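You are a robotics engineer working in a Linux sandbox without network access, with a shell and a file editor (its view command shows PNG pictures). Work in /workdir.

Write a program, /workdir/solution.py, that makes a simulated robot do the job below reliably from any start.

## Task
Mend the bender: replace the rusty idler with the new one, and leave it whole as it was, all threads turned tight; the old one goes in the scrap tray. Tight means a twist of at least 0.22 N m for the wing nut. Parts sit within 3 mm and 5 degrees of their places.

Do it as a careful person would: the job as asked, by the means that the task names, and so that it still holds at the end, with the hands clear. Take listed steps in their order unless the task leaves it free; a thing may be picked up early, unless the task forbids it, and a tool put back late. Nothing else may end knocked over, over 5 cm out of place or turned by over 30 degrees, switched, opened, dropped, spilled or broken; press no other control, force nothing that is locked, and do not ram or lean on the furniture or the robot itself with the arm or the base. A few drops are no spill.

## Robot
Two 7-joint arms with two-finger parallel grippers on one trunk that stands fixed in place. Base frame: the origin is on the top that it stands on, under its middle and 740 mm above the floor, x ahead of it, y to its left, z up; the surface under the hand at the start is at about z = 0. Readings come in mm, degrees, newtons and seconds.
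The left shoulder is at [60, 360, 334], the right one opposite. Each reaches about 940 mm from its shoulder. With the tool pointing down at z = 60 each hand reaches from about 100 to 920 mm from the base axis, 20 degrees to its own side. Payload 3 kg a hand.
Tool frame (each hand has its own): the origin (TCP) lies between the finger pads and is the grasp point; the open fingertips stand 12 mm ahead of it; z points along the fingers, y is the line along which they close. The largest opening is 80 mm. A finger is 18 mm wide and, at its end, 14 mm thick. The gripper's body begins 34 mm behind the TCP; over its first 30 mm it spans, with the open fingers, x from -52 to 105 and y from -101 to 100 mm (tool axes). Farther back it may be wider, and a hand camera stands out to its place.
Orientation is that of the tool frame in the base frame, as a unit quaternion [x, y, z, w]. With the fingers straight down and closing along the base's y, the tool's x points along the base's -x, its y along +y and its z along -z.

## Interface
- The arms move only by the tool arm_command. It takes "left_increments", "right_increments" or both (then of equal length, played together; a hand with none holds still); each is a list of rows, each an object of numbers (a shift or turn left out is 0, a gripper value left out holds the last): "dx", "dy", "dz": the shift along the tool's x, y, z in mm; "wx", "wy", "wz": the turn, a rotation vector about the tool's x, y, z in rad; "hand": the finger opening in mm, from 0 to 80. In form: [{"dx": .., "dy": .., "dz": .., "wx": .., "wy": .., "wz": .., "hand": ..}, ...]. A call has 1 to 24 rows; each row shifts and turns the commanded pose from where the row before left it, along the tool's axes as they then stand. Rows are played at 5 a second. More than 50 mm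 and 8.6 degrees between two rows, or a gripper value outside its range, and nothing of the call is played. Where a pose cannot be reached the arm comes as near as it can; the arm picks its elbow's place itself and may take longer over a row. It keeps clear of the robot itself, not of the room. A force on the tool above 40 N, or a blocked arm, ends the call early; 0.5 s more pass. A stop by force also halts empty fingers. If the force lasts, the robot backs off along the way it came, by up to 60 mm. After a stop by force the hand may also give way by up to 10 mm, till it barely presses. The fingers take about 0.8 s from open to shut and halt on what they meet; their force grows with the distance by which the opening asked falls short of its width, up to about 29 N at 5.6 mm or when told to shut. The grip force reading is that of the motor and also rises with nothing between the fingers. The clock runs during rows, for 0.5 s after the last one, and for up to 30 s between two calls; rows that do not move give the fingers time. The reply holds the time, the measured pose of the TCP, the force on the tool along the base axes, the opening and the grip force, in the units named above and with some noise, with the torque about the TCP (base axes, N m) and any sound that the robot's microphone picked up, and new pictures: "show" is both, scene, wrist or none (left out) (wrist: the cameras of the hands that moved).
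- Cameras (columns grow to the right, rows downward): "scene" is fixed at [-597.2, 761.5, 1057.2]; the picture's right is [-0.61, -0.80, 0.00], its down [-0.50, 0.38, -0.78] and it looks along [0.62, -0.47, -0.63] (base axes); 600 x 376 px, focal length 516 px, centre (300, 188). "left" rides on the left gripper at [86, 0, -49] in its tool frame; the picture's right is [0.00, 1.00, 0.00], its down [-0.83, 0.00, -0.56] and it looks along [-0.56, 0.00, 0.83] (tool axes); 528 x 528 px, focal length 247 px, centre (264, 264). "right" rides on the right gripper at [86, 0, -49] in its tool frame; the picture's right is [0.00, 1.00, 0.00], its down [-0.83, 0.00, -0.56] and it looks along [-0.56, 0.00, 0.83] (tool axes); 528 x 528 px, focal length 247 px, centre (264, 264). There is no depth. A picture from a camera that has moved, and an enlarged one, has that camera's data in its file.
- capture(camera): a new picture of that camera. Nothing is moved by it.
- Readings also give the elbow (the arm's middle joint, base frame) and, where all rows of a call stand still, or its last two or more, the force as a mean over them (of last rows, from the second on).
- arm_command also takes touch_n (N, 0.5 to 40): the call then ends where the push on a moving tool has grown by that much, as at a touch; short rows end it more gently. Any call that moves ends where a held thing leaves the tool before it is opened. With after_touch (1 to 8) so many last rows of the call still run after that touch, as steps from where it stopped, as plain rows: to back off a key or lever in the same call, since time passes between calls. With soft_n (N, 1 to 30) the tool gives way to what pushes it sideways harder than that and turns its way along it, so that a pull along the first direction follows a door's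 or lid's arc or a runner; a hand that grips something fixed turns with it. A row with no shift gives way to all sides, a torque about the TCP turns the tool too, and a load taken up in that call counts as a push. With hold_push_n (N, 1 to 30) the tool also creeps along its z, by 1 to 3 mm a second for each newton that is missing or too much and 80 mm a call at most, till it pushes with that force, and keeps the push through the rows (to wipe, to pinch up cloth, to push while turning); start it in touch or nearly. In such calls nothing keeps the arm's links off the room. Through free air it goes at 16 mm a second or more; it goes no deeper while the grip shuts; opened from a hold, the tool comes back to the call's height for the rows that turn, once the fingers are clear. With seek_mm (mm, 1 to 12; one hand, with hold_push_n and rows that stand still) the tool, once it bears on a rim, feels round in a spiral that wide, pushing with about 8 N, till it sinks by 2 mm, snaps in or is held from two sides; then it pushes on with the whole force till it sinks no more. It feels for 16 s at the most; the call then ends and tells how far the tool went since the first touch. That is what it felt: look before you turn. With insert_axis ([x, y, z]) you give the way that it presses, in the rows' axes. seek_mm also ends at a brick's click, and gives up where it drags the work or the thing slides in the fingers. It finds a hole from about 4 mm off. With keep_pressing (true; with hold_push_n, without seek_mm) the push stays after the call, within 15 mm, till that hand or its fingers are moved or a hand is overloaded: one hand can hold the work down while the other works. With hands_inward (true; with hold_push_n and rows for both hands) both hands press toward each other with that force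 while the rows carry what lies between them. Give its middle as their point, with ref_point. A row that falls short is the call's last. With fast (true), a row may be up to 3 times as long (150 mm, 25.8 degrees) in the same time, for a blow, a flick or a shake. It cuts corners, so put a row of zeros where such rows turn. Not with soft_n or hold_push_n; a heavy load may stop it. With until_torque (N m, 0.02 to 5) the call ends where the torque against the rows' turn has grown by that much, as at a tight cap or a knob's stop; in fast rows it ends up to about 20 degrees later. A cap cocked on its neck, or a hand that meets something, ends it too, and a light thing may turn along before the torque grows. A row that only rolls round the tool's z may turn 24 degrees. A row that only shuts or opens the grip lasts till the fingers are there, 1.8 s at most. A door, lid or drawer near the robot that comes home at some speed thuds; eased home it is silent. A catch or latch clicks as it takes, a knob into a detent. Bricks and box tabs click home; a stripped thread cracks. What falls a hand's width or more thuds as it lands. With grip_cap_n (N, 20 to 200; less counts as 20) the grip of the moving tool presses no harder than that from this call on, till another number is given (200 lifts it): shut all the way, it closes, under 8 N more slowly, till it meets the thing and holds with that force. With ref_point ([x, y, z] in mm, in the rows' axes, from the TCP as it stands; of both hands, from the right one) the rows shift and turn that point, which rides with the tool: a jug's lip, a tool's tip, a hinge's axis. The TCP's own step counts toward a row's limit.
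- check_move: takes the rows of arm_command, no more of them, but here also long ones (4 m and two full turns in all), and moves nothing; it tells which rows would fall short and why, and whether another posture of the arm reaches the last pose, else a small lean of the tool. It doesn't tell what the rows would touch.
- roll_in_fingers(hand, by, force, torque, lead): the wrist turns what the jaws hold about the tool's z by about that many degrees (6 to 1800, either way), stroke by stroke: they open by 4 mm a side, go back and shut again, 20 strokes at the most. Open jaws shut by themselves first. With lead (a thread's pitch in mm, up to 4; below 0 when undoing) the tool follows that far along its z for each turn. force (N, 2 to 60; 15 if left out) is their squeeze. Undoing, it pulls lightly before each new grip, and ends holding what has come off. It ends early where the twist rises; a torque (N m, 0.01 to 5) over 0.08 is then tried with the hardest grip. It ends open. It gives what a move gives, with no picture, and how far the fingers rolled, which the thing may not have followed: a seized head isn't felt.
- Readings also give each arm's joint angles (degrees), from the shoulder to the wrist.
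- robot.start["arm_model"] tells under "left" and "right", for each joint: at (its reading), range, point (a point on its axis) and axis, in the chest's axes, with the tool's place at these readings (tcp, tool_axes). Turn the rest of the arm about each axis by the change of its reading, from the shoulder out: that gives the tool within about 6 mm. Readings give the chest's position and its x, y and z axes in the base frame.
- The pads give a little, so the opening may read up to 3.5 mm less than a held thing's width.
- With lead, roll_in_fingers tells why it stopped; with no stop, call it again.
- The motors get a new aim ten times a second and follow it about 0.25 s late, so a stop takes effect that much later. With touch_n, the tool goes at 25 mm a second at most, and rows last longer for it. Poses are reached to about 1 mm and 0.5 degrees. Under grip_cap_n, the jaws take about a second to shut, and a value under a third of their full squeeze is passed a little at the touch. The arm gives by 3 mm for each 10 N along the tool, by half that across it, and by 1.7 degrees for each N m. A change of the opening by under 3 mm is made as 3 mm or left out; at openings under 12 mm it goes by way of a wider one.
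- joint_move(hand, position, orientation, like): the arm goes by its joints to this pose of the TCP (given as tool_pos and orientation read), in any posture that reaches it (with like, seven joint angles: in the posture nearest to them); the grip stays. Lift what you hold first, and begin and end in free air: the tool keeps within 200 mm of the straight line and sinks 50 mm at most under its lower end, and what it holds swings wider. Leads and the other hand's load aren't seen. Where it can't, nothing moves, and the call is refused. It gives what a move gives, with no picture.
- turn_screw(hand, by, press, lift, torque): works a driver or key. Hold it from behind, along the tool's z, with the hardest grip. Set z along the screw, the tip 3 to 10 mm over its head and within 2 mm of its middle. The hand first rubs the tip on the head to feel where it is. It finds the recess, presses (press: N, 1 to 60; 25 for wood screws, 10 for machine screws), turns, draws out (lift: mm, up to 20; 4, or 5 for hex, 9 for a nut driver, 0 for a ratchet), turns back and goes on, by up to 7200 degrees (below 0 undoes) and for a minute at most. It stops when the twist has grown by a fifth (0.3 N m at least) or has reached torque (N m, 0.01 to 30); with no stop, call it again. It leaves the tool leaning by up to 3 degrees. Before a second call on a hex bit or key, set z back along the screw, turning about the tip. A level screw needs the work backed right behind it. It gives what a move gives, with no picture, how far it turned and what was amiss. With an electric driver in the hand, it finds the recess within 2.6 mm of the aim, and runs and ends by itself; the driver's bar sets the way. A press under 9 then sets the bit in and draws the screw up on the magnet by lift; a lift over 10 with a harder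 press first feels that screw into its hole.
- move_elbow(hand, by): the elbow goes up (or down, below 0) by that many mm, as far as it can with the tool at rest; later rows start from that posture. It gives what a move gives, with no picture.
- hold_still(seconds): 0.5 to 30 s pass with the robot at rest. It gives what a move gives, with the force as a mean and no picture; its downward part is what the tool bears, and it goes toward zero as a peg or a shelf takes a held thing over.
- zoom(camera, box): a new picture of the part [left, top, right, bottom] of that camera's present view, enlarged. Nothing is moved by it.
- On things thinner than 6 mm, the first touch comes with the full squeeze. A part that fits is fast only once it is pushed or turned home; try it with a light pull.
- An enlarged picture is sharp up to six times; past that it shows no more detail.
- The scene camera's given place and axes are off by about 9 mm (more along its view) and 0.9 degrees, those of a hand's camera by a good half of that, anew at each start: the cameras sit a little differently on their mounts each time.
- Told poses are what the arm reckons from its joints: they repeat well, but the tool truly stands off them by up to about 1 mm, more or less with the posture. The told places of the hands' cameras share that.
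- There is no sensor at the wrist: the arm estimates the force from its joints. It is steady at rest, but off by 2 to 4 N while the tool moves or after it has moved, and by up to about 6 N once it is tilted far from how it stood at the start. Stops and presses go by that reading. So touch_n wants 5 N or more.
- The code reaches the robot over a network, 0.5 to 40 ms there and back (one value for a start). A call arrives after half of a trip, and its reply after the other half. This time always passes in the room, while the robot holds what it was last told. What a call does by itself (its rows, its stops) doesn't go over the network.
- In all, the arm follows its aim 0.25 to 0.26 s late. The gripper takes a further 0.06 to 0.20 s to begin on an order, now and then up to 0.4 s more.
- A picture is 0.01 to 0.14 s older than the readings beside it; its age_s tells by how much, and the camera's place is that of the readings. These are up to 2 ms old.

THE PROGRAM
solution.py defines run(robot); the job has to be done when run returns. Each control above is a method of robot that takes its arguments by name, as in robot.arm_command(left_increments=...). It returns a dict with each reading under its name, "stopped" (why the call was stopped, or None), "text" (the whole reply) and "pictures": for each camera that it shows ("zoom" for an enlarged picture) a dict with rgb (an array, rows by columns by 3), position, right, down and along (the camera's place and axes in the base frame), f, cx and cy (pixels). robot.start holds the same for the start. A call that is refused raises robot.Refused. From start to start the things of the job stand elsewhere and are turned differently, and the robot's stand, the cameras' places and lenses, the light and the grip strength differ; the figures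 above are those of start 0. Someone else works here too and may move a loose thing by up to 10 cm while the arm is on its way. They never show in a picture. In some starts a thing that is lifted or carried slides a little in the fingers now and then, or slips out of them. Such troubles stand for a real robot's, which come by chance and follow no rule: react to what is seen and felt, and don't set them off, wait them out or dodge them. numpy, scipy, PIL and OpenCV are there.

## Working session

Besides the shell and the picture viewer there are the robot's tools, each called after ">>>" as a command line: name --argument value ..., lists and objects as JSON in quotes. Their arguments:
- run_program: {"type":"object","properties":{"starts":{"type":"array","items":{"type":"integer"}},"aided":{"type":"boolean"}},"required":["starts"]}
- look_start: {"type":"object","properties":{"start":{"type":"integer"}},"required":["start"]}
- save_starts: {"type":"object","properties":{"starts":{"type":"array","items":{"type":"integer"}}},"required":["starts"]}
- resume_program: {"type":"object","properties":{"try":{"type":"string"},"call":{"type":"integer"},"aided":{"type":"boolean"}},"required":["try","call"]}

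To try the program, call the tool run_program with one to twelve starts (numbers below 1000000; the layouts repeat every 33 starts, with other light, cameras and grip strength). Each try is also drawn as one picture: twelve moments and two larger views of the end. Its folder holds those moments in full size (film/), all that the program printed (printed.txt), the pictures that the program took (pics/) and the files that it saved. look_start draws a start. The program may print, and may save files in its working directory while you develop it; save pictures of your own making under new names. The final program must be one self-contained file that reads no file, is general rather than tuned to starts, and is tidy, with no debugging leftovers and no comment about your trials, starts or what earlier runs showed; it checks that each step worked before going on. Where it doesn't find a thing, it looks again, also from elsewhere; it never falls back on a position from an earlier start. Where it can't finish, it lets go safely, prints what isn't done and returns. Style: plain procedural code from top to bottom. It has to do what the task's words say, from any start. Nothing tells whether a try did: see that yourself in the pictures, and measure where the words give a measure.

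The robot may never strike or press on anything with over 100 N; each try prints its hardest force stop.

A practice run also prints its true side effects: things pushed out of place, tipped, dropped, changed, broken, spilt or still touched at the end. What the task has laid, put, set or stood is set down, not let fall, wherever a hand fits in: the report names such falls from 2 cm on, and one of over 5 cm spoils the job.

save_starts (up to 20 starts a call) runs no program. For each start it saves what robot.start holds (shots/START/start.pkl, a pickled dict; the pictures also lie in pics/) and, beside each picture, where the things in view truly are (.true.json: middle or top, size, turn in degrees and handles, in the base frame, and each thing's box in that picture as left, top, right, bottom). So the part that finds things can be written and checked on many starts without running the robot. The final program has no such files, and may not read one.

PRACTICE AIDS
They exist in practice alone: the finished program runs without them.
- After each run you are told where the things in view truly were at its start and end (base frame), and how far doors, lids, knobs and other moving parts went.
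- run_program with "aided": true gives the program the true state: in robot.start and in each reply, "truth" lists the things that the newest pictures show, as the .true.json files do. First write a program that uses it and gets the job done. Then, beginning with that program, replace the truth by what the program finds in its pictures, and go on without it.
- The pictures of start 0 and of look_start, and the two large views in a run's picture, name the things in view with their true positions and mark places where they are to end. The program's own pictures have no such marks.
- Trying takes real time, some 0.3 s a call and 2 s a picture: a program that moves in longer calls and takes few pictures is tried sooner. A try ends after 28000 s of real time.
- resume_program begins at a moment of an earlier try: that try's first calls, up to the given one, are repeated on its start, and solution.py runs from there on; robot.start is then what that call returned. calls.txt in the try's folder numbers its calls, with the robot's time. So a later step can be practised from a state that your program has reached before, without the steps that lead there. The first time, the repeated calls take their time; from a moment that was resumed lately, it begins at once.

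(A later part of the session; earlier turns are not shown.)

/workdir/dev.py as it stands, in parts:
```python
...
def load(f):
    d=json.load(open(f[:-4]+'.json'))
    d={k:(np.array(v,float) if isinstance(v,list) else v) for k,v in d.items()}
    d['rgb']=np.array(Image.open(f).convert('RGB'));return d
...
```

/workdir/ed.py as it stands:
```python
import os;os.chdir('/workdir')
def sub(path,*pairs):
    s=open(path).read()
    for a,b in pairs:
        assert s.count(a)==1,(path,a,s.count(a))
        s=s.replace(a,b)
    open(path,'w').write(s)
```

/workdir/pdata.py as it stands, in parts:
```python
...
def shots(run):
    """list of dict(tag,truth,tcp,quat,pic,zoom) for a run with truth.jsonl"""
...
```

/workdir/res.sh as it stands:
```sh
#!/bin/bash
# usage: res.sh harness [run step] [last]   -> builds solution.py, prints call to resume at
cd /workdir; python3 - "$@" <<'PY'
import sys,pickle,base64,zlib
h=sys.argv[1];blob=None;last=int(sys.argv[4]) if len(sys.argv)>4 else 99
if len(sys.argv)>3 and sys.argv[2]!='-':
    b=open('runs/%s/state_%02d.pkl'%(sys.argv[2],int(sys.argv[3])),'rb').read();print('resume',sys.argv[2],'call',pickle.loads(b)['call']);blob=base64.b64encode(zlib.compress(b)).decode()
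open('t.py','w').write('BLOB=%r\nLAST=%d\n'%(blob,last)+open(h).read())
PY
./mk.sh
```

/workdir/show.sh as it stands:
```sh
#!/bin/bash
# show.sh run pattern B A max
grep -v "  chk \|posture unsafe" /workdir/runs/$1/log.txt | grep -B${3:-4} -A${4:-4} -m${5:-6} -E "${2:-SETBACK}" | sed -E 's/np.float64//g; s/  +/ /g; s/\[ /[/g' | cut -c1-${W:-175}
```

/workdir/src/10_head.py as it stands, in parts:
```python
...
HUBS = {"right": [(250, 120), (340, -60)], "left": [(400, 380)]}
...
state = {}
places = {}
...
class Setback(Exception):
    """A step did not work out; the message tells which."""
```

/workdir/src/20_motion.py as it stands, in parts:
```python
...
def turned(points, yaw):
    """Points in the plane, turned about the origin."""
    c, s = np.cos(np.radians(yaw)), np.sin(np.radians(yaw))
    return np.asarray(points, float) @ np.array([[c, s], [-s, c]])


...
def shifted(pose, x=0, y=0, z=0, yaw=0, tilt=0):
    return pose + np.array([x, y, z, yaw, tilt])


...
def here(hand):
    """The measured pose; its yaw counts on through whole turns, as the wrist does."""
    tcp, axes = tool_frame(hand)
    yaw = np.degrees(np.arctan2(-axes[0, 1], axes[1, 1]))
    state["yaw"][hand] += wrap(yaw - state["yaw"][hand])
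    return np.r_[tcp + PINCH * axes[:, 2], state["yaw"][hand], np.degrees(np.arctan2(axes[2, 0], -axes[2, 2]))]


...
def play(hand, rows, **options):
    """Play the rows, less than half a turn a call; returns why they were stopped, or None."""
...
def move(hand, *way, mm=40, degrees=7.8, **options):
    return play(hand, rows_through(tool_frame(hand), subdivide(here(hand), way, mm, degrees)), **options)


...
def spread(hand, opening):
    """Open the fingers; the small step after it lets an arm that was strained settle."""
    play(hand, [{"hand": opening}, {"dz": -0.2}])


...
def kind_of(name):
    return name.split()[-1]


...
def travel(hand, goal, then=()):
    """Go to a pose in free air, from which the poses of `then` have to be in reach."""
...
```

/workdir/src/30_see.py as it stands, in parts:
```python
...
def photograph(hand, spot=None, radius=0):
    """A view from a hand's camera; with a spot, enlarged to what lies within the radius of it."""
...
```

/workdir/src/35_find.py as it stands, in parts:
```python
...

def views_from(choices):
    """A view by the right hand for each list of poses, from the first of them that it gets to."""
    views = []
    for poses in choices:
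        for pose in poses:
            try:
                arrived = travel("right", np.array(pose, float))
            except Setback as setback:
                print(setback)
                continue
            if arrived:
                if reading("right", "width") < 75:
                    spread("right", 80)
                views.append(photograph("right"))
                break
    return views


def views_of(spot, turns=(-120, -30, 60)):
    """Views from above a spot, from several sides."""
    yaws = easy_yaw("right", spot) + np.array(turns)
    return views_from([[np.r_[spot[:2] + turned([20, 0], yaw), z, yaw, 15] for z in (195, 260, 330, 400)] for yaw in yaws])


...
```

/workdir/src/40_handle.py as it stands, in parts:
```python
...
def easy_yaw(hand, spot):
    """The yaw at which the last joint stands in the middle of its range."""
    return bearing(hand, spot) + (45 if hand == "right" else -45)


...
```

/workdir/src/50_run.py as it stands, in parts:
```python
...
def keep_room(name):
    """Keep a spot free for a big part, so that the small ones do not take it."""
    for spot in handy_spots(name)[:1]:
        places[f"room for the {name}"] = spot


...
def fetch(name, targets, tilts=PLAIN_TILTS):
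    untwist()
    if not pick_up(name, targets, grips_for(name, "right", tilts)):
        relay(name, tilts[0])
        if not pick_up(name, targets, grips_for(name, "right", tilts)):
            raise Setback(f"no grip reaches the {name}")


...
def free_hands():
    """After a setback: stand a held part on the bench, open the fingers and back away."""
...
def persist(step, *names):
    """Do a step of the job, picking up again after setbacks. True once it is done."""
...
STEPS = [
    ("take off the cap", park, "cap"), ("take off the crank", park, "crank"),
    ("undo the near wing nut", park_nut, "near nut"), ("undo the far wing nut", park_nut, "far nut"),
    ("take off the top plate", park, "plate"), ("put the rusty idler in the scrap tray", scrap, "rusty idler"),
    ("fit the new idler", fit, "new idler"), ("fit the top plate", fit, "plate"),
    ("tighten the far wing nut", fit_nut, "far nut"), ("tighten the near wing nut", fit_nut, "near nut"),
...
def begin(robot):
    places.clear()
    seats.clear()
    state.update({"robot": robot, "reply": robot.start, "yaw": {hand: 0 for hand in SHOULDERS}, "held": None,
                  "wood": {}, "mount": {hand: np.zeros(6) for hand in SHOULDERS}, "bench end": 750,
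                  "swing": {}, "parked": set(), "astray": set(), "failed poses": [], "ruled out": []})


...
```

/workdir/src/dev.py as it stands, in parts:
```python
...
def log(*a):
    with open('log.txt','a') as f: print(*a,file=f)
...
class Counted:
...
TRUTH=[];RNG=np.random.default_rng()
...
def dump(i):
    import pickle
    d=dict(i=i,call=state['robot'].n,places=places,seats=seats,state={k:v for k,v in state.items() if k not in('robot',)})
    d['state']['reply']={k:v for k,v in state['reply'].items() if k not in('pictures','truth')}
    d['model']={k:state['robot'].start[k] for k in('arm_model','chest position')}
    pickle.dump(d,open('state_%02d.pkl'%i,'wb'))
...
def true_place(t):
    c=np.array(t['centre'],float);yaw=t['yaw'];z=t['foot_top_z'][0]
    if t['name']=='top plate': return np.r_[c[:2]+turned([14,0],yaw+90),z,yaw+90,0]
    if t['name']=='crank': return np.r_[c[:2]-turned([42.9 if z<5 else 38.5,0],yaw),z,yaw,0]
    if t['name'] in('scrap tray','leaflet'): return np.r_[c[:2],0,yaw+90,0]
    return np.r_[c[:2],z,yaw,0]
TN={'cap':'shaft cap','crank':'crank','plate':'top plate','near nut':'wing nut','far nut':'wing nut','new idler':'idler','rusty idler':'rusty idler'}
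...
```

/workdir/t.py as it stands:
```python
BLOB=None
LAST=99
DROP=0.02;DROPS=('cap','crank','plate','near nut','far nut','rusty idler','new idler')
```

```bash
cd /workdir && for s in 102 108 110 115; do echo "#### $s"; ./show.sh 042_start$s 'DROP|SETBACK|search .* \[|upend' 0 0 80 | grep -v '^--' | cut -c1-170 | awk '!seen[$0]++' | tail -16; done
```

```text
#### 102
upend cap [384.5 -17.9 0. 0. 180. ] [384.5 -17.9 12. 270. 45. ] -30.0 105.0
search cap [359.9 -74.6 0. 178.5 105. ] [360.4 -82.8 0. 172.6 99. ] 0.44 TRUE [([362, -72, 12], 9, [-7, 32])]
upend cap [360.4 -82.8 0. 172.6 99. ] [361.6 -73. 14.2 262.6 -35. ] 50.0 14.0
SETBACK the cap is not where it was
search cap None None 0.00 TRUE [([362, -72, 12], 9, [-7, 32])]
search cap [360.4 -82.8 0. 172.6 99. ] [370.4 -72.7 0. 275.5 99. ] 0.39 TRUE [([362, -72, 12], 9, [-7, 32])]
upend cap [370.4 -72.7 0. 275.5 99. ] [360.6 -73.7 17.2 5.5 -35. ] 50.0 14.0
search cap [370.4 -72.7 0. 275.5 99. ] [351.9 -71.5 0. 81.9 99. ] 0.38 TRUE [([362, -72, 12], 9, [-7, 32])]
upend cap [351.9 -71.5 0. 81.9 99. ] [361.7 -72.9 14.2 171.9 -25. ] 50.0 24.0
search cap [351.9 -71.5 0. 81.9 99. ] [361.8 -62.7 0. -1.8 99. ] 0.36 TRUE [([362, -72, 12], 9, [-7, 32])]
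upend cap [361.8 -62.7 0. -1.8 99. ] [361.5 -72.6 14.2 268.2 55. ] -30.0 14.0
search cap [361.8 -62.7 0. -1.8 99. ] [362.1 -72.1 0. 0. 0. ] 0.31 TRUE [([362, -72, 12], 9, [-7, 32])]
SETBACK the fingers did not close on the cap
search cap None None 0.00 TRUE [([365, -72, 12], 17, [-6, 30])]
search cap [360.9 -72.7 0. 0. 0. ] [355. -72.1 0. 87.2 99. ] 0.37 TRUE [([365, -72, 12], 17, [-6, 30])]
upend cap [355. -72.1 0. 87.2 99. ] [364.8 -72.6 14.2 177.2 -25. ] 50.0 24.0
#### 108
search plate None None 0.00 TRUE [([121, 150, 57], -90, [47, 67])]
search plate [135.4 150. 0. 0.4 0. ] [135.8 149.2 47. 0.4 0. ] 0.40 TRUE [([121, 150, 57], -90, [47, 67])]
DROP rusty idler [192.3, 113.5, 154.8]
SETBACK the rusty idler slipped out of the fingers
search rusty idler None None 0.00 TRUE [([231, 41, 20], -74, [-6, 46])]
search rusty idler [192.3 114. 0. 0.4 0. ] [217. 37.5 0. 106.9 90. ] 0.52 TRUE [([231, 41, 20], -74, [-6, 46])]
upend rusty idler [217. 37.5 0. 106.9 90. ] [231.4 41.8 23. 196.9 -25. ] 50.0 15.0
SETBACK the fingers met something on the way down
upend rusty idler [217.6 36. 0. 101.3 90. ] [232.3 38.9 20. 191.3 -20. ] 50.0 20.0
upend rusty idler [217.6 35.6 0. 104. 90. ] [232.2 39.3 20. 14. 35. ] -30.0 25.0
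upend rusty idler [216. 38.5 0. 106.3 90. ] [230.4 42.7 20. 196.3 -15. ] 50.0 25.0
upend rusty idler [217.1 36.1 0. 103.7 90. ] [231.7 39.7 20. 13.7 30. ] -30.0 30.0
upend rusty idler [216.1 39.4 0. 103.4 90. ] [230.6 42.9 20. 193.4 -10. ] 50.0 30.0
upend rusty idler [217.2 35.2 0. 105.4 90. ] [231.6 39.2 20. 15.4 25. ] -30.0 35.0
upend rusty idler [215. 38.1 0. 106. 90. ] [229.5 42.3 20. 196. -5. ] 50.0 35.0
upend rusty idler [217.2 36.7 0. 100.5 90. ] [232. 39.4 20. 10.5 20. ] -30.0 40.0
#### 110
SETBACK the cap slipped out of the fingers
search cap None None 0.00 TRUE [([329, -185, 10], -126, [0, 19])]
search cap [358.8 -195.7 0. -0. 0. ] [328.2 -185. 0. 0. 0. ] 0.66 TRUE [([329, -185, 10], -126, [0, 19])]
DROP cap [359.6, -195.0, 29.3]
DROP crank [437.3, -90.1, 36.4]
SETBACK the crank slipped out of the fingers
search crank None None 0.00 TRUE [([453, -103, 30], -20, [-12, 71])]
search crank [436.3 -90.1 0. -1. 0. ] [410.9 -86.9 0. 339.4 0. ] 0.55 TRUE [([453, -103, 30], -20, [-12, 71])]
DROP new idler [185.3, 348.9, 48.9]
SETBACK the new idler slipped out of the fingers
search new idler None None 0.00 TRUE [([156, 142, 31], -90, [16, 46]), ([180, 349, 15], -37, [0, 30])]
search new idler [181.4 349.9 0. 0. 0. ] None 0.00 TRUE [([156, 142, 31], -90, [16, 46]), ([180, 349, 15], -37, [0, 30])]
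search new idler (300, -100) [352.3 145.7 0. 91. 90. ] 0.26 TRUE [([156, 142, 31], -90, [16, 46]), ([180, 349, 15], -37, [0, 30])]
search new idler (200, 400) None 0.00 TRUE [([156, 142, 31], -90, [16, 46]), ([180, 349, 15], -37, [0, 30])]
search new idler (50, 150) [140.9 139.7 12. 98.4 90. ] 0.39 TRUE [([156, 142, 31], -90, [16, 46]), ([180, 349, 15], -37, [0, 30])]
SETBACK no grip reaches the fallen new idler
#### 115
search crank (300, -100) [351.6 105.2 0. 190.3 0. ] 0.35 TRUE [([320, 103, 30], 26, [-12, 71])]
SETBACK the crank is not where it was
search crank [351.6 105.2 0. 190.3 0. ] [366. 126.9 0. 206.2 0. ] 0.30 TRUE [([320, 103, 30], 26, [-12, 71])]
search crank (300, -100) [340.7 94.2 0. 61. 0. ] 0.21 TRUE [([320, 103, 30], 26, [-12, 71])]
search crank (200, 400) None 0.00 TRUE [([320, 103, 30], 26, [-12, 71])]
search crank (50, 150) [286.7 88. 0. 26. 0. ] 0.29 TRUE [([320, 103, 30], 26, [-12, 71])]
search crank (300, 200) [358. 124.1 0. 208.6 0. ] 0.33 TRUE [([320, 103, 30], 26, [-12, 71])]
SETBACK the fingers did not close on the crank
search crank None None 0.00 TRUE [([320, 103, 30], 25, [-12, 71])]
search crank [356.7 119.8 0. 206.1 0. ] [575.5 258.4 0. 275.6 0. ] 0.22 TRUE [([320, 103, 30], 25, [-12, 71])]
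search crank (300, -100) [341.5 93.6 0. 60.9 0. ] 0.21 TRUE [([320, 103, 30], 25, [-12, 71])]
search crank (200, 400) None 0.00 TRUE [([320, 103, 30], 25, [-12, 71])]
search crank (50, 150) [-36.7 -24.5 0. 184.9 0. ] 0.21 TRUE [([320, 103, 30], 25, [-12, 71])]
search crank (300, 200) [357.8 123.7 0. 208.5 0. ] 0.31 TRUE [([320, 103, 30], 25, [-12, 71])]
search crank [356.9 119.7 0. 205.4 0. ] [357.2 133.6 0. 201. -90. ] 0.16 TRUE [([320, 103, 30], 25, [-12, 71])]
search crank (300, -100) [354.7 105. 0. 189.2 0. ] 0.35 TRUE [([320, 103, 30], 25, [-12, 71])]
```

```bash
cd /workdir && grep -c DROP runs/042_*/log.txt; cat pdata.py mont.py; ls runs/042_start107/ runs/042_start107/pics | head -40; tail -1 runs/042_start107/truth.jsonl | cut -c1-900
```

```text
runs/042_start101/log.txt:2
runs/042_start102/log.txt:1
runs/042_start107/log.txt:2
runs/042_start108/log.txt:5
runs/042_start110/log.txt:4
runs/042_start111/log.txt:1
runs/042_start115/log.txt:4
runs/042_start116/log.txt:8
runs/042_start118/log.txt:7
runs/042_start119/log.txt:3
runs/042_start129/log.txt:1
runs/042_start99/log.txt:3
import json,glob,os,numpy as np,cv2
from scipy.spatial.transform import Rotation
def shots(run):
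    """list of dict(tag,truth,tcp,quat,pic,zoom) for a run with truth.jsonl"""
    d='/workdir/runs/'+run
    fs=sorted((f for f in glob.glob(d+'/pics/*.png') if not os.path.basename(f).startswith('000')),key=lambda f:int(os.path.basename(f).split('_')[0]))
    rows=[json.loads(l) for l in open(d+'/truth.jsonl')];out=[]
    def ld(f):
        p=json.load(open(f[:-4]+'.json'));p['rgb']=cv2.imread(f)[...,::-1].copy();p['file']=f;return p
    for f in fs:
        if f.endswith('zoom.png'): out[-1]['zoom']=ld(f)
        elif not f.endswith('scene.png'):
            r=rows[len(out)];r['pic']=ld(f);r['hand']=f[:-4].split('_')[-1];out.append(r)
    return out
def runs(*pats): return [os.path.basename(d) for p in pats for d in sorted(glob.glob('/workdir/runs/'+p))]
RUNS=runs('03[589]_start*','040_start*')
import sys
from PIL import Image
def mont(files,out,cols=3,scale=1):
    ims=[Image.open(f).convert('RGB') for f in files]
    if scale!=1: ims=[i.resize((int(i.width*scale),int(i.height*scale)),Image.LANCZOS) for i in ims]
    w=max(i.width for i in ims);h=max(i.height for i in ims)
    rows=(len(ims)+cols-1)//cols
    W=Image.new('RGB',(w*min(cols,len(ims)),h*rows))
    for k,i in enumerate(ims): W.paste(i,((k%cols)*w,(k//cols)*h))
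    W.save(out)
if __name__=='__main__':
    mont(sys.argv[3:],'/tmp/m.png',int(sys.argv[1]),float(sys.argv[2]))
runs/042_start107/:
calls.txt
film
film.png
log.txt
pics
printed.txt
solution.py
state_00.pkl
state_01.pkl
state_02.pkl
state_03.pkl
truth.jsonl

runs/042_start107/pics:
000_left.json
000_left.png
000_right.json
000_right.png
000_scene.json
000_scene.png
009_right.json
009_right.png
013_right.json
013_right.png
017_right.json
017_right.png
021_right.json
021_right.png
026_right.json
026_right.png
091_right.json
091_right.png
095_right.json
095_right.png
489_right.json
489_right.png
493_right.json
493_right.png
496_right.json
{"tag": "far nut", "time": 838.5, "truth": [{"name": "idler", "centre": [106.0, 192.0, 31.0], "size": [40.0, 40.0, 30.0], "yaw": -90.0, "tilt": 0, "foot_top_z": [16.0, 46.0]}, {"name": "idler", "centre": [17.0, 150.0, 15.0], "size": [40.0, 40.0, 30.0], "yaw": -119.0, "tilt": 0, "foot_top_z": [0.0, 30.0]}, {"name": "drive roller", "centre": [136.0, 150.0, 59.0], "size": [40.0, 40.0, 86.0], "yaw": -90.0, "tilt": 0, "foot_top_z": [16.0, 102.0]}, {"name": "top plate", "centre": [122.0, 150.0, 57.0], "size": [216.0, 57.0, 20.0], "yaw": -90.0, "tilt": 0, "foot_top_z": [47.0, 67.0]}, {"name": "crank", "centre": [359.0, -182.0, 30.0], "size": [102.0, 26.0, 68.0], "yaw": 91.0, "tilt": 9, "foot_top_z": [-12.0, 71.0]}, {"name": "wing nut", "centre": [266.0, 74.0, 8.0], "size": [40.0, 17.0, 24.0], "yaw": -8.0, "tilt": 119, "foot_top_z": [-6.0, 21.0]}, {"name": "wing nut", "centre": [240.0, 32.0, 12.
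```

```bash
cd /workdir && cat > crops.py <<'E'
import sys,numpy as np,cv2
from pdata import shots
def proj(p,X):
    d=np.array(X)-p['position'];return np.array([d@p['right'],d@p['down']])/(d@p['along'])*p['f']+[p['cx'],p['cy']]
def crop(run,name,near,n=3,R=60,size=260,zoom=False):
    out=[]
    for s in shots(run):
        for t in s['truth'] or []:
            if t['name']==name and np.linalg.norm(np.array(t['centre'][:2])-near)<8:
                p=s.get('zoom') if zoom else s['pic']
                if p is None: continue
                c=proj(p,t['centre']);dist=np.linalg.norm(np.array(t['centre'])-p['position']);r=R*p['f']/dist
                if dist<300 or zoom:
                    M=np.array([[size/2/r,0,size/2-c[0]*size/2/r],[0,size/2/r,size/2-c[1]*size/2/r]])
                    out.append(cv2.warpAffine(p['rgb'],M,(size,size),flags=cv2.INTER_CUBIC))
    out=out[:n];return out+[np.zeros((size,size,3),np.uint8)]*(n-len(out))
if __name__=='__main__':
    rows=[crop('042_start101','shaft cap',(279,-10),R=30)+crop('042_start102','shaft cap',(362,-72),2,R=30,zoom=True),
    crop('042_start107','wing nut',(266,74),R=35)+crop('042_start129','wing nut',(279,143),2,R=35),
    crop('042_start115','crank',(320,103),R=80)+crop('042_start111','crank',(385,260),2,R=80),
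    crop('042_start99','top plate',(213,47),R=130)+crop('042_start108','rusty idler',(231,41),2,R=50)]
    cv2.imwrite('/tmp/m.png',np.vstack([np.hstack(r) for r in rows])[...,::-1])
E
python3 crops.py
```

```text
(no output)
```

View /tmp/m.png

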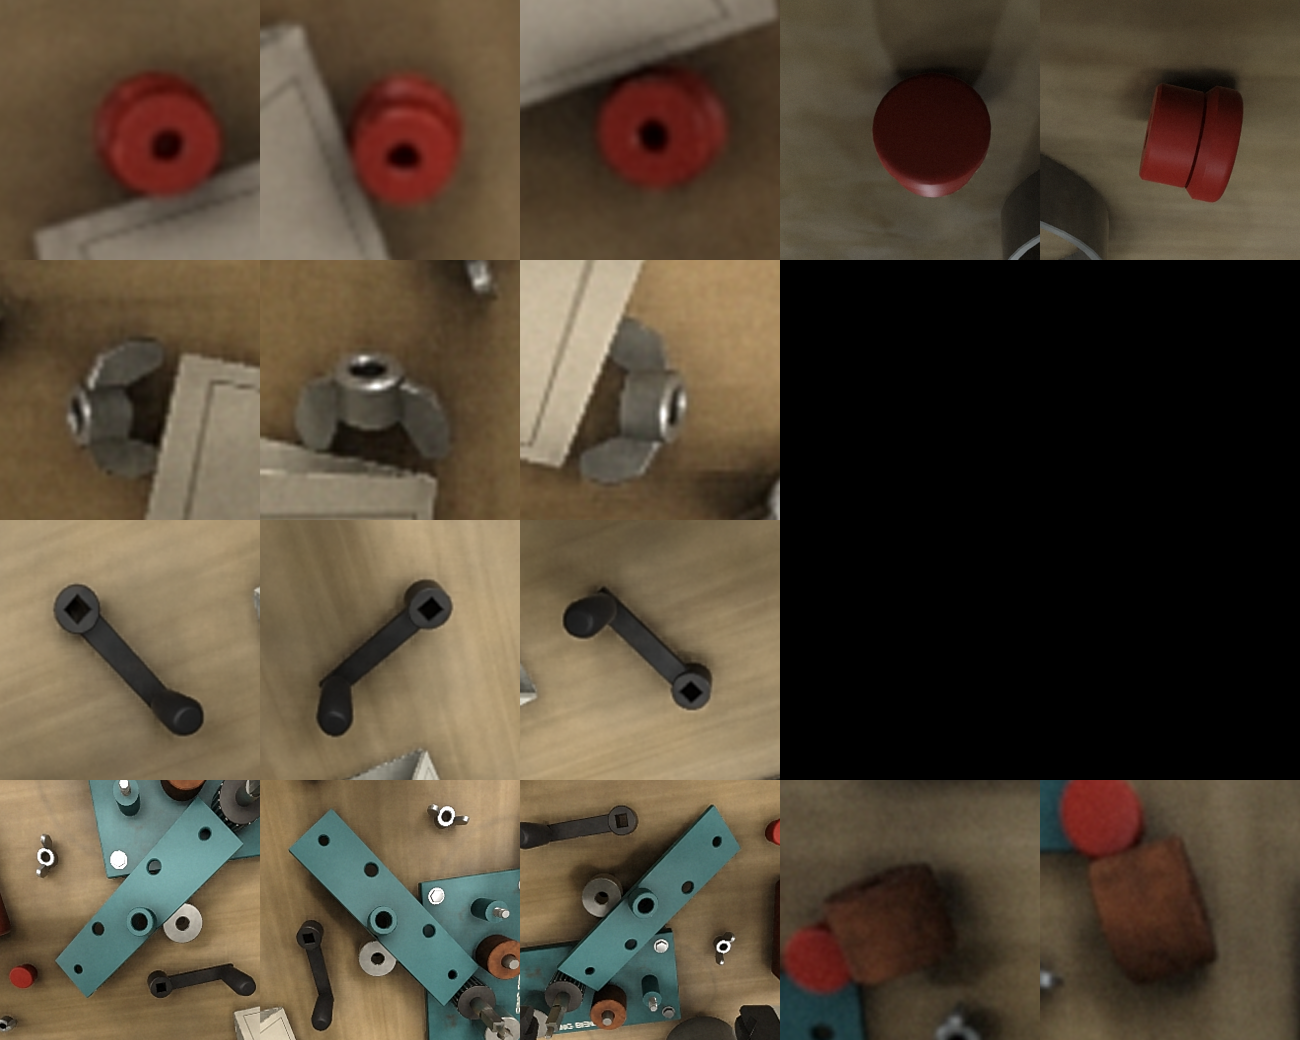

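```bash
cd /workdir && W=190 ./show.sh 042_start118 'lies under' 3 1 3; echo ......; W=190 ./show.sh 042_start118 'fingers met|did not close' 3 1 3; echo; echo "#### 115"; W=190 ./show.sh 042_start115 'DROP crank' 0 14 2 | tail -16
```

```text
took rusty idler 841 [236.6 161.8 14.7 135.9 10.2] F 1.8 -0.3 1.5 Tz 0.02 w 39.6 [67, 34, 5, 120, -24, 32, -44] 
 lifted 845 [237.2 161.7 69.9 136. 10.2] F 1.1 0.9 -4.6 Tz -0.06 w 39.6 [64, 27, 8, 122, -21, 38, -46] 
set rusty idler gap 37.1 858 [160.1 -131. 56.1 101.2 10. ] F 1.7 -0.7 -0.4 Tz 0.0 w 39.6 [133, -5, -74, 174, -38, 19, -5] 
SETBACK something lies under the rusty idler
 858 [160.1 -131. 56.1 101.2 10. ] F 1.7 -0.7 -0.4 Tz 0.0 w 39.6 [133, -5, -74, 174, -38, 19, -5] 
--
took rusty idler 911 [240.2 256.5 15.6 118.9 10.2] F 3.6 -2.0 -0.2 Tz 0.02 w 39.6 [60, 48, 18, 96, -27, 49, -26] 
 lifted 915 [240.5 256.4 70.2 118.9 10.2] F 1.0 -0.3 -2.3 Tz 0.0 w 39.6 [58, 42, 20, 98, -25, 53, -28] 
set rusty idler gap 39.4 930 [160.8 -130.6 58.4 101.4 10. ] F 1.4 1.0 -0.1 Tz 0.16 w 39.6 [130, -6, -72, 174, -40, 20, -4] 
SETBACK something lies under the rusty idler
 930 [160.8 -130.6 58.4 101.4 10. ] F 1.4 1.0 -0.1 Tz 0.16 w 39.6 [130, -6, -72, 174, -40, 20, -4] 
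--
took rusty idler 979 [239.7 225.1 14.2 118. 10.1] F 0.5 -2.1 0.6 Tz 0.03 w 39.8 [67, 42, 8, 104, -18, 42, -31] 
 lifted 983 [239.3 224.8 69.2 118.1 9.9] F 1.3 1.1 -1.9 Tz 0.01 w 39.8 [66, 36, 9, 106, -17, 46, -32] 
set rusty idler gap 38.4 997 [160.2 -130.6 57.4 101.1 9.8] F 1.2 -1.0 -3.2 Tz 0.05 w 39.8 [131, -6, -72, 174, -38, 19, -5] 
SETBACK something lies under the rusty idler
 997 [160.2 -130.6 57.4 101.1 9.8] F 1.2 -1.0 -3.2 Tz 0.05 w 39.8 [131, -6, -72, 174, -38, 19, -5] 
......
search plate [299.6 -76.7 0. 0. 0. ] [268.9 -81.2 0. 180.3 0. ] 0.71 TRUE [([282, -81, 10], -90, [0, 20])]
grip right [268.9 -81.2 17. 90.3 0. ] [50, 17, 0, 0]
look plate [268.9 -81.2 0. 180.3 0. ] [-0.9 2. 0. -0.1 0. ] 0.76
SETBACK the fingers met something on the way down
 1368 [268.7 -79.5 25.3 90.2 0.2] F 0.3 -1.6 0.3 Tz 0.15 w 49.9 [50, 15, 0, 162, -12, 3, -28] STOP in row 1 (right hand): the force on the tool passed its limit at 40 N (t 
grip right [267.9 -79.1 17. 90.2 10. ] [50, 17, 0, 0]
look plate [267.9 -79.1 0. 180.2 0. ] [-0.1 0. 0. 0. 0. ] 0.74
SETBACK the fingers met something on the way down
 1394 [268. -79.1 27. 90. 10.1] F 0.6 -0.8 1.7 Tz 0.12 w 49.9 [35, 15, 15, 156, -33, 20, -8] STOP in row 1 (right hand): the force on the tool changed by as much as was a 
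grip right [267.8 -79.1 17. 90.2 -10. ] [50, 17, 0, 0]
look plate [267.8 -79.1 0. 180.2 0. ] [0.2 0. 0. 0. 0. ] 0.73
SETBACK the fingers met something on the way down
 1421 [267.8 -78.9 27.1 90.1 -10.1] F 3.2 -0.4 -0.8 Tz 0.19 w 49.9 [40, 19, 25, 153, 94, -4, -122] STOP in row 1 (right hand): the force on the tool changed by as much as was a 

#### 115
--
DROP crank [280.3, 83.6, 22.3]
SETBACK the crank does not come free
 1513 [280.5 83.7 15.3 25. -1.8] F 1.1 0.0 -1.6 Tz -0.14 w 25.4 [68, 28, -3, 137, 2, 14, 38] STOP for practice 
 lifted 1517 [280.6 83.9 60.9 25.1 -1.7] F 0.4 -0.2 -2.3 Tz -0.13 w 25.4 [68, 20, -4, 138, 0, 20, 39] 
set crank gap 3.7 1526 [361. 60.4 15.4 -0.3 -1.9] F -0.6 -1.1 3.6 Tz -0.11 w 25.4 [64, 30, -8, 132, 8, 17, 50] 
== done 1 take off the crank cpu 195.8 t 1540.4
range [0. 138.7 264.7]
 grasp -81 1563 [121.4 57.7 64.7 170. 0.2] F 1.2 -3.4 -0.2 Tz -0.04 w 38.2 [62, 13, 16, 151, -13, 17, -79] 
stroke 95 53.3 1566 [120.2 59.2 65.1 264.9 0.3] F -6.0 -1.5 0.6 Tz -0.1 w 38.2 [43, 16, 34, 150, -28, 18, -163] 
 grasp 20 1570 [120.9 57.5 65. 163.8 0. ] F 0.5 -3.2 1.8 Tz -0.03 w 15.7 [60, 13, 18, 151, -14, 17, -72] 
stroke 101 53.7 1574 [120.1 58.6 65.3 265.1 0. ] F -0.9 0.4 0.4 Tz 0.02 w 15.7 [40, 16, 36, 150, -30, 19, -162] 
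 grasp -81 1577 [121.5 58. 65.6 185.8 -0.1] F 0.5 -1.5 0.4 Tz -0.06 w 38.1 [56, 14, 22, 151, -17, 17, -92] 
stroke 79 54.0 1580 [120.3 59.3 66.1 265.2 -0.1] F -2.1 1.1 -0.3 Tz -0.06 w 38.1 [41, 16, 35, 150, -29, 19, -163] 
 grasp 20 1584 [120.4 57.9 66.1 164.8 0.1] F -0.5 -4.3 1.3 Tz -0.01 w 15.7 [62, 13, 17, 151, -14, 17, -73] 
stroke 100 54.3 1587 [120.1 58.4 66.5 264.9 0.2] F -1.9 -2.8 3.2 Tz -0.09 w 15.7 [41, 16, 35, 150, -29, 19, -162] 
```

```bash
cd /workdir && W=170 ./show.sh 042_start115 'DROP crank' 0 12 1; grep -h "set rusty" runs/041_*/log.txt runs/042_*/log.txt | sed -E 's/  +/ /g; s/\[ /[/g; s/F .* w/w/' | cut -c1-120; python3 -c "
import pickle;d=pickle.load(open('shots/0/start.pkl','rb'));print(d['arm_model']['right']['range'])"
```

```text
DROP crank [362.1, 59.6, 118.2]
SETBACK the crank slipped out of the fingers
 1022 [361.1 59.6 111.3 -0.2 8.1] F -0.3 -1.1 0.2 Tz -0.16 w 0.0 [43, 17, 10, 130, 6, 38, 48] STOP for practice 
search crank None None 0.00 TRUE [([320, 103, 30], 26, [-12, 71])]
 on seat 0 0.02
 on seat 23 0.01
search crank [361.1 59.6 0. -2. 0. ] [355.7 115.8 0. 201. 0. ] 0.30 TRUE [([320, 103, 30], 26, [-12, 71])]
 on seat 0 0.02
 on seat 23 0.02
search crank (300, -100) [351.6 105.2 0. 190.3 0. ] 0.35 TRUE [([320, 103, 30], 26, [-12, 71])]
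grip right [350.2 104.9 11.7 190.3 28. ] [54, 10, 0, 0]
look crank [351.6 105.2 0. 190.3 0. ] [7.5 14.2 0. 13.9 0. ] 0.48
SETBACK the crank is not where it was
set rusty idler gap -0.3 746 [160.6 -129.7 18.7 99.6 9.9] w 40.0 [-47, -19, 136, 169, 58, 14, -68] 
set rusty idler gap 0.4 578 [212.3 -219.3 19.4 45.5 19.9] w 39.9 [-62, -20, 124, 170, 51, 28, -36] 
set rusty idler gap 0.1 711 [160. -128. 19.1 105.6 9.8] w 40.1 [-47, -19, 137, 169, 59, 12, -74] 
set rusty idler gap 1.1 739 [161.5 -127.3 20.1 105.5 9.7] w 40.0 [-49, -18, 138, 169, 56, 12, -72] 
set rusty idler gap -0.7 558 [212.1 -219.3 18.3 45.4 20.1] w 39.7 [-66, -19, 127, 170, 48, 27, -34] 
set rusty idler gap -0.1 724 [159.5 -129.1 18.9 99.5 10.2] w 40.1 [-47, -19, 136, 169, 57, 14, -67] 
set rusty idler gap 12.5 675 [420.5 -150.2 27.5 39. 0.2] w 39.6 [31, 19, -1, 151, 0, 10, -9] 
set rusty idler gap 12.3 686 [420.3 -149.7 27.3 38.9 -0.2] w 39.6 [30, 19, 1, 151, 0, 10, -9] 
set rusty idler gap -0.1 748 [213.2 -298.3 18.9 48.8 32.2] w 39.9 [-36, -80, 116, 166, 82, 86, -66] 
set rusty idler gap -0.5 865 [159.7 -129.1 18.5 99.4 9.8] w 39.9 [-49, -19, 138, 169, 57, 13, -67] 
set rusty idler gap -0.1 696 [159.2 -129.8 18.9 99.6 10.2] w 39.9 [-47, -19, 136, 169, 57, 14, -67] 
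set rusty idler gap -0.2 688 [210.9 -218.6 18.8 42.8 19.9] w 40.0 [-61, -21, 123, 170, 54, 30, -36] 
set rusty idler gap 0.2 2304 [162.1 -129.6 19.2 105.9 10.1] w 39.8 [-21, -37, 119, 166, 80, 32, -87] 
set rusty idler gap 0.6 920 [390.8 -450. 15.6 29.5 0.1] w 39.7 [3, 18, -8, 160, 44, 3, -78] 
set rusty idler gap 0.2 948 [224.8 -317.5 19.2 9.2 32.1] w 39.7 [110, 53, -68, 165, 71, 69, -45] 
set rusty idler gap 37.1 858 [160.1 -131. 56.1 101.2 10. ] w 39.6 [133, -5, -74, 174, -38, 19, -5] 
set rusty idler gap -0.8 876 [240.5 256.2 14.2 118.2 10.3] w 39.6 [104, 53, -33, 96, 26, 48, -57] 
set rusty idler gap 39.4 930 [160.8 -130.6 58.4 101.4 10. ] w 39.6 [130, -6, -72, 174, -40, 20, -4] 
set rusty idler gap 15.1 945 [239.7 225. 30.1 117.7 9.8] w 39.4 [108, 48, -36, 104, 29, 46, -60] 
set rusty idler gap 38.4 997 [160.2 -130.6 57.4 101.1 9.8] w 39.8 [131, -6, -72, 174, -38, 19, -5] 
set rusty idler gap 38.2 1074 [160.4 -131.1 57.2 101.6 10. ] w 39.6 [130, -6, -72, 174, -39, 19, -4] 
set rusty idler gap -6.3 1089 [239.4 225.9 8.7 107.6 9.8] w 39.6 [107, 51, -35, 102, 32, 47, -52] 
set rusty idler gap -0.4 1140 [160.5 -130.8 18.6 101.1 9.9] w 39.8 [-34, -26, 127, 167, 71, 21, -78] 
set rusty idler gap 0.7 710 [389.7 -449.6 15.7 29.8 0.2] w 39.7 [3, 18, -8, 160, 44, 3, -78] 
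set rusty idler gap 0.1 738 [212.5 -300.4 19.1 46.8 32. ] w 39.6 [130, 52, -64, 168, 68, 59, -59] 
[[-164.0, 164.0], [-99.0, 99.0], [-164.0, 164.0], [6.0, 174.0], [-164.0, 164.0], [-33.0, 179.0], [-209.0, 119.0]]
```

```bash
cd /workdir && cp -r src src_042
python3 - <<'E'
from ed import sub
sub('src/35_find.py',
('''def views_from(choices):
    """A view by the right hand for each list of poses, from the first of them that it gets to."""''',
'''def views_from(choices, *zoom):
    """A view by the right hand for each list of poses, from the first of them that it gets to."""'''),
('views.append(photograph("right"))','views.append(photograph("right", *zoom))'),
('''def views_of(spot, turns=(-120, -30, 60)):
    """Views from above a spot, from several sides."""
    yaws = easy_yaw("right", spot) + np.array(turns)
    return views_from([[np.r_[spot[:2] + turned([20, 0], yaw), z, yaw, 15] for z in (195, 260, 330, 400)] for yaw in yaws])
''','''def views_of(spot, *zoom):
    """Views of a spot from three sides: from close above it or, where the hand cannot get there, from farther off."""
    inward = (np.array(HUBS["right"][1]) - spot[:2]) / max(np.linalg.norm(HUBS["right"][1] - spot[:2]), 200)
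    stands = [np.r_[spot[:2] + away * inward, z] for away, z in ((0, 195), (0, 260), (70, 290), (140, 340), (210, 400))]
    yaws = easy_yaw("right", spot) + np.array([-120, -30, 60])
    return views_from([[np.r_[stand + [*turned([20, 0], yaw), 0], yaw, 15] for stand in stands] for yaw in yaws], *zoom)
'''))
E
cat > t_data.py <<'E'
DROP=0;DROPS=()
RAD={'cap':45,'crank':90,'plate':150,'nut':50,'idler':55}
def run0(robot):
    begin(Counted(robot))
    if not persist(survey): return
    keep_room("plate")
    for i,(text,step,name) in enumerate(STEPS[:5]):
        state['tag']='job';state['step']=i
        if not persist(step,name): print('Not done:',text);return
    dump(5)
    C=places['bender'].copy()
    names=['near nut','far nut','crank','cap','new idler','rusty idler','plate']
    for name in names:
        for k in range(3):
            state['tag']='job'
            try:
                fetch(name,[])
                g=state['held']
                for _ in range(12):
                    xy=C[:2]+[RNG.uniform(0,190),RNG.uniform(-200,60)]
                    pose=np.r_[xy,RNG.uniform(125,230),here('right')[3]+RNG.uniform(-30,30),g['tilt']+RNG.choice([0,10,25])]
                    if travel('right',pose): break
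                else: raise Setback('no drop place')
                state['held']=None
                play('right',[dict(dx=RNG.uniform(-15,15),dy=RNG.uniform(-15,15),hand=g['width']+9),dict(dz=-10)])
                del places[name]
                spread('right',80);move('right',shifted(here('right'),z=330-here('right')[2]));photograph('right')
                others=[places[o][:2] for o in places if kind_of(o)==kind_of(name) and TN.get(o,'idler')==TN[name]]
                ts=[t for t in TRUTH if t['name']==TN[name] and all(np.linalg.norm(t['centre'][:2]-o)>12 for o in others)]
                if not ts: log('lost',name);break
                t=ts[0];c=np.array(t['centre'],float);log('DROPPED',name,pose,t)
                state['tag']='data '+name
                views_of(c,c+RNG.uniform(-4,4,3),RAD[kind_of(name)])
                places[name]=true_place(t);places[name][2]=max(places[name][2],0)*(places[name][2]>3)
                if t['tilt']>11 or places[name][2]>13 or (name=='plate' and t['tilt']>1): break
            except Setback as s:
                log('SETBACK',s);free_hands();break
    dump(6)
E
./res.sh t_data.py -
```

```text
(no output)
```

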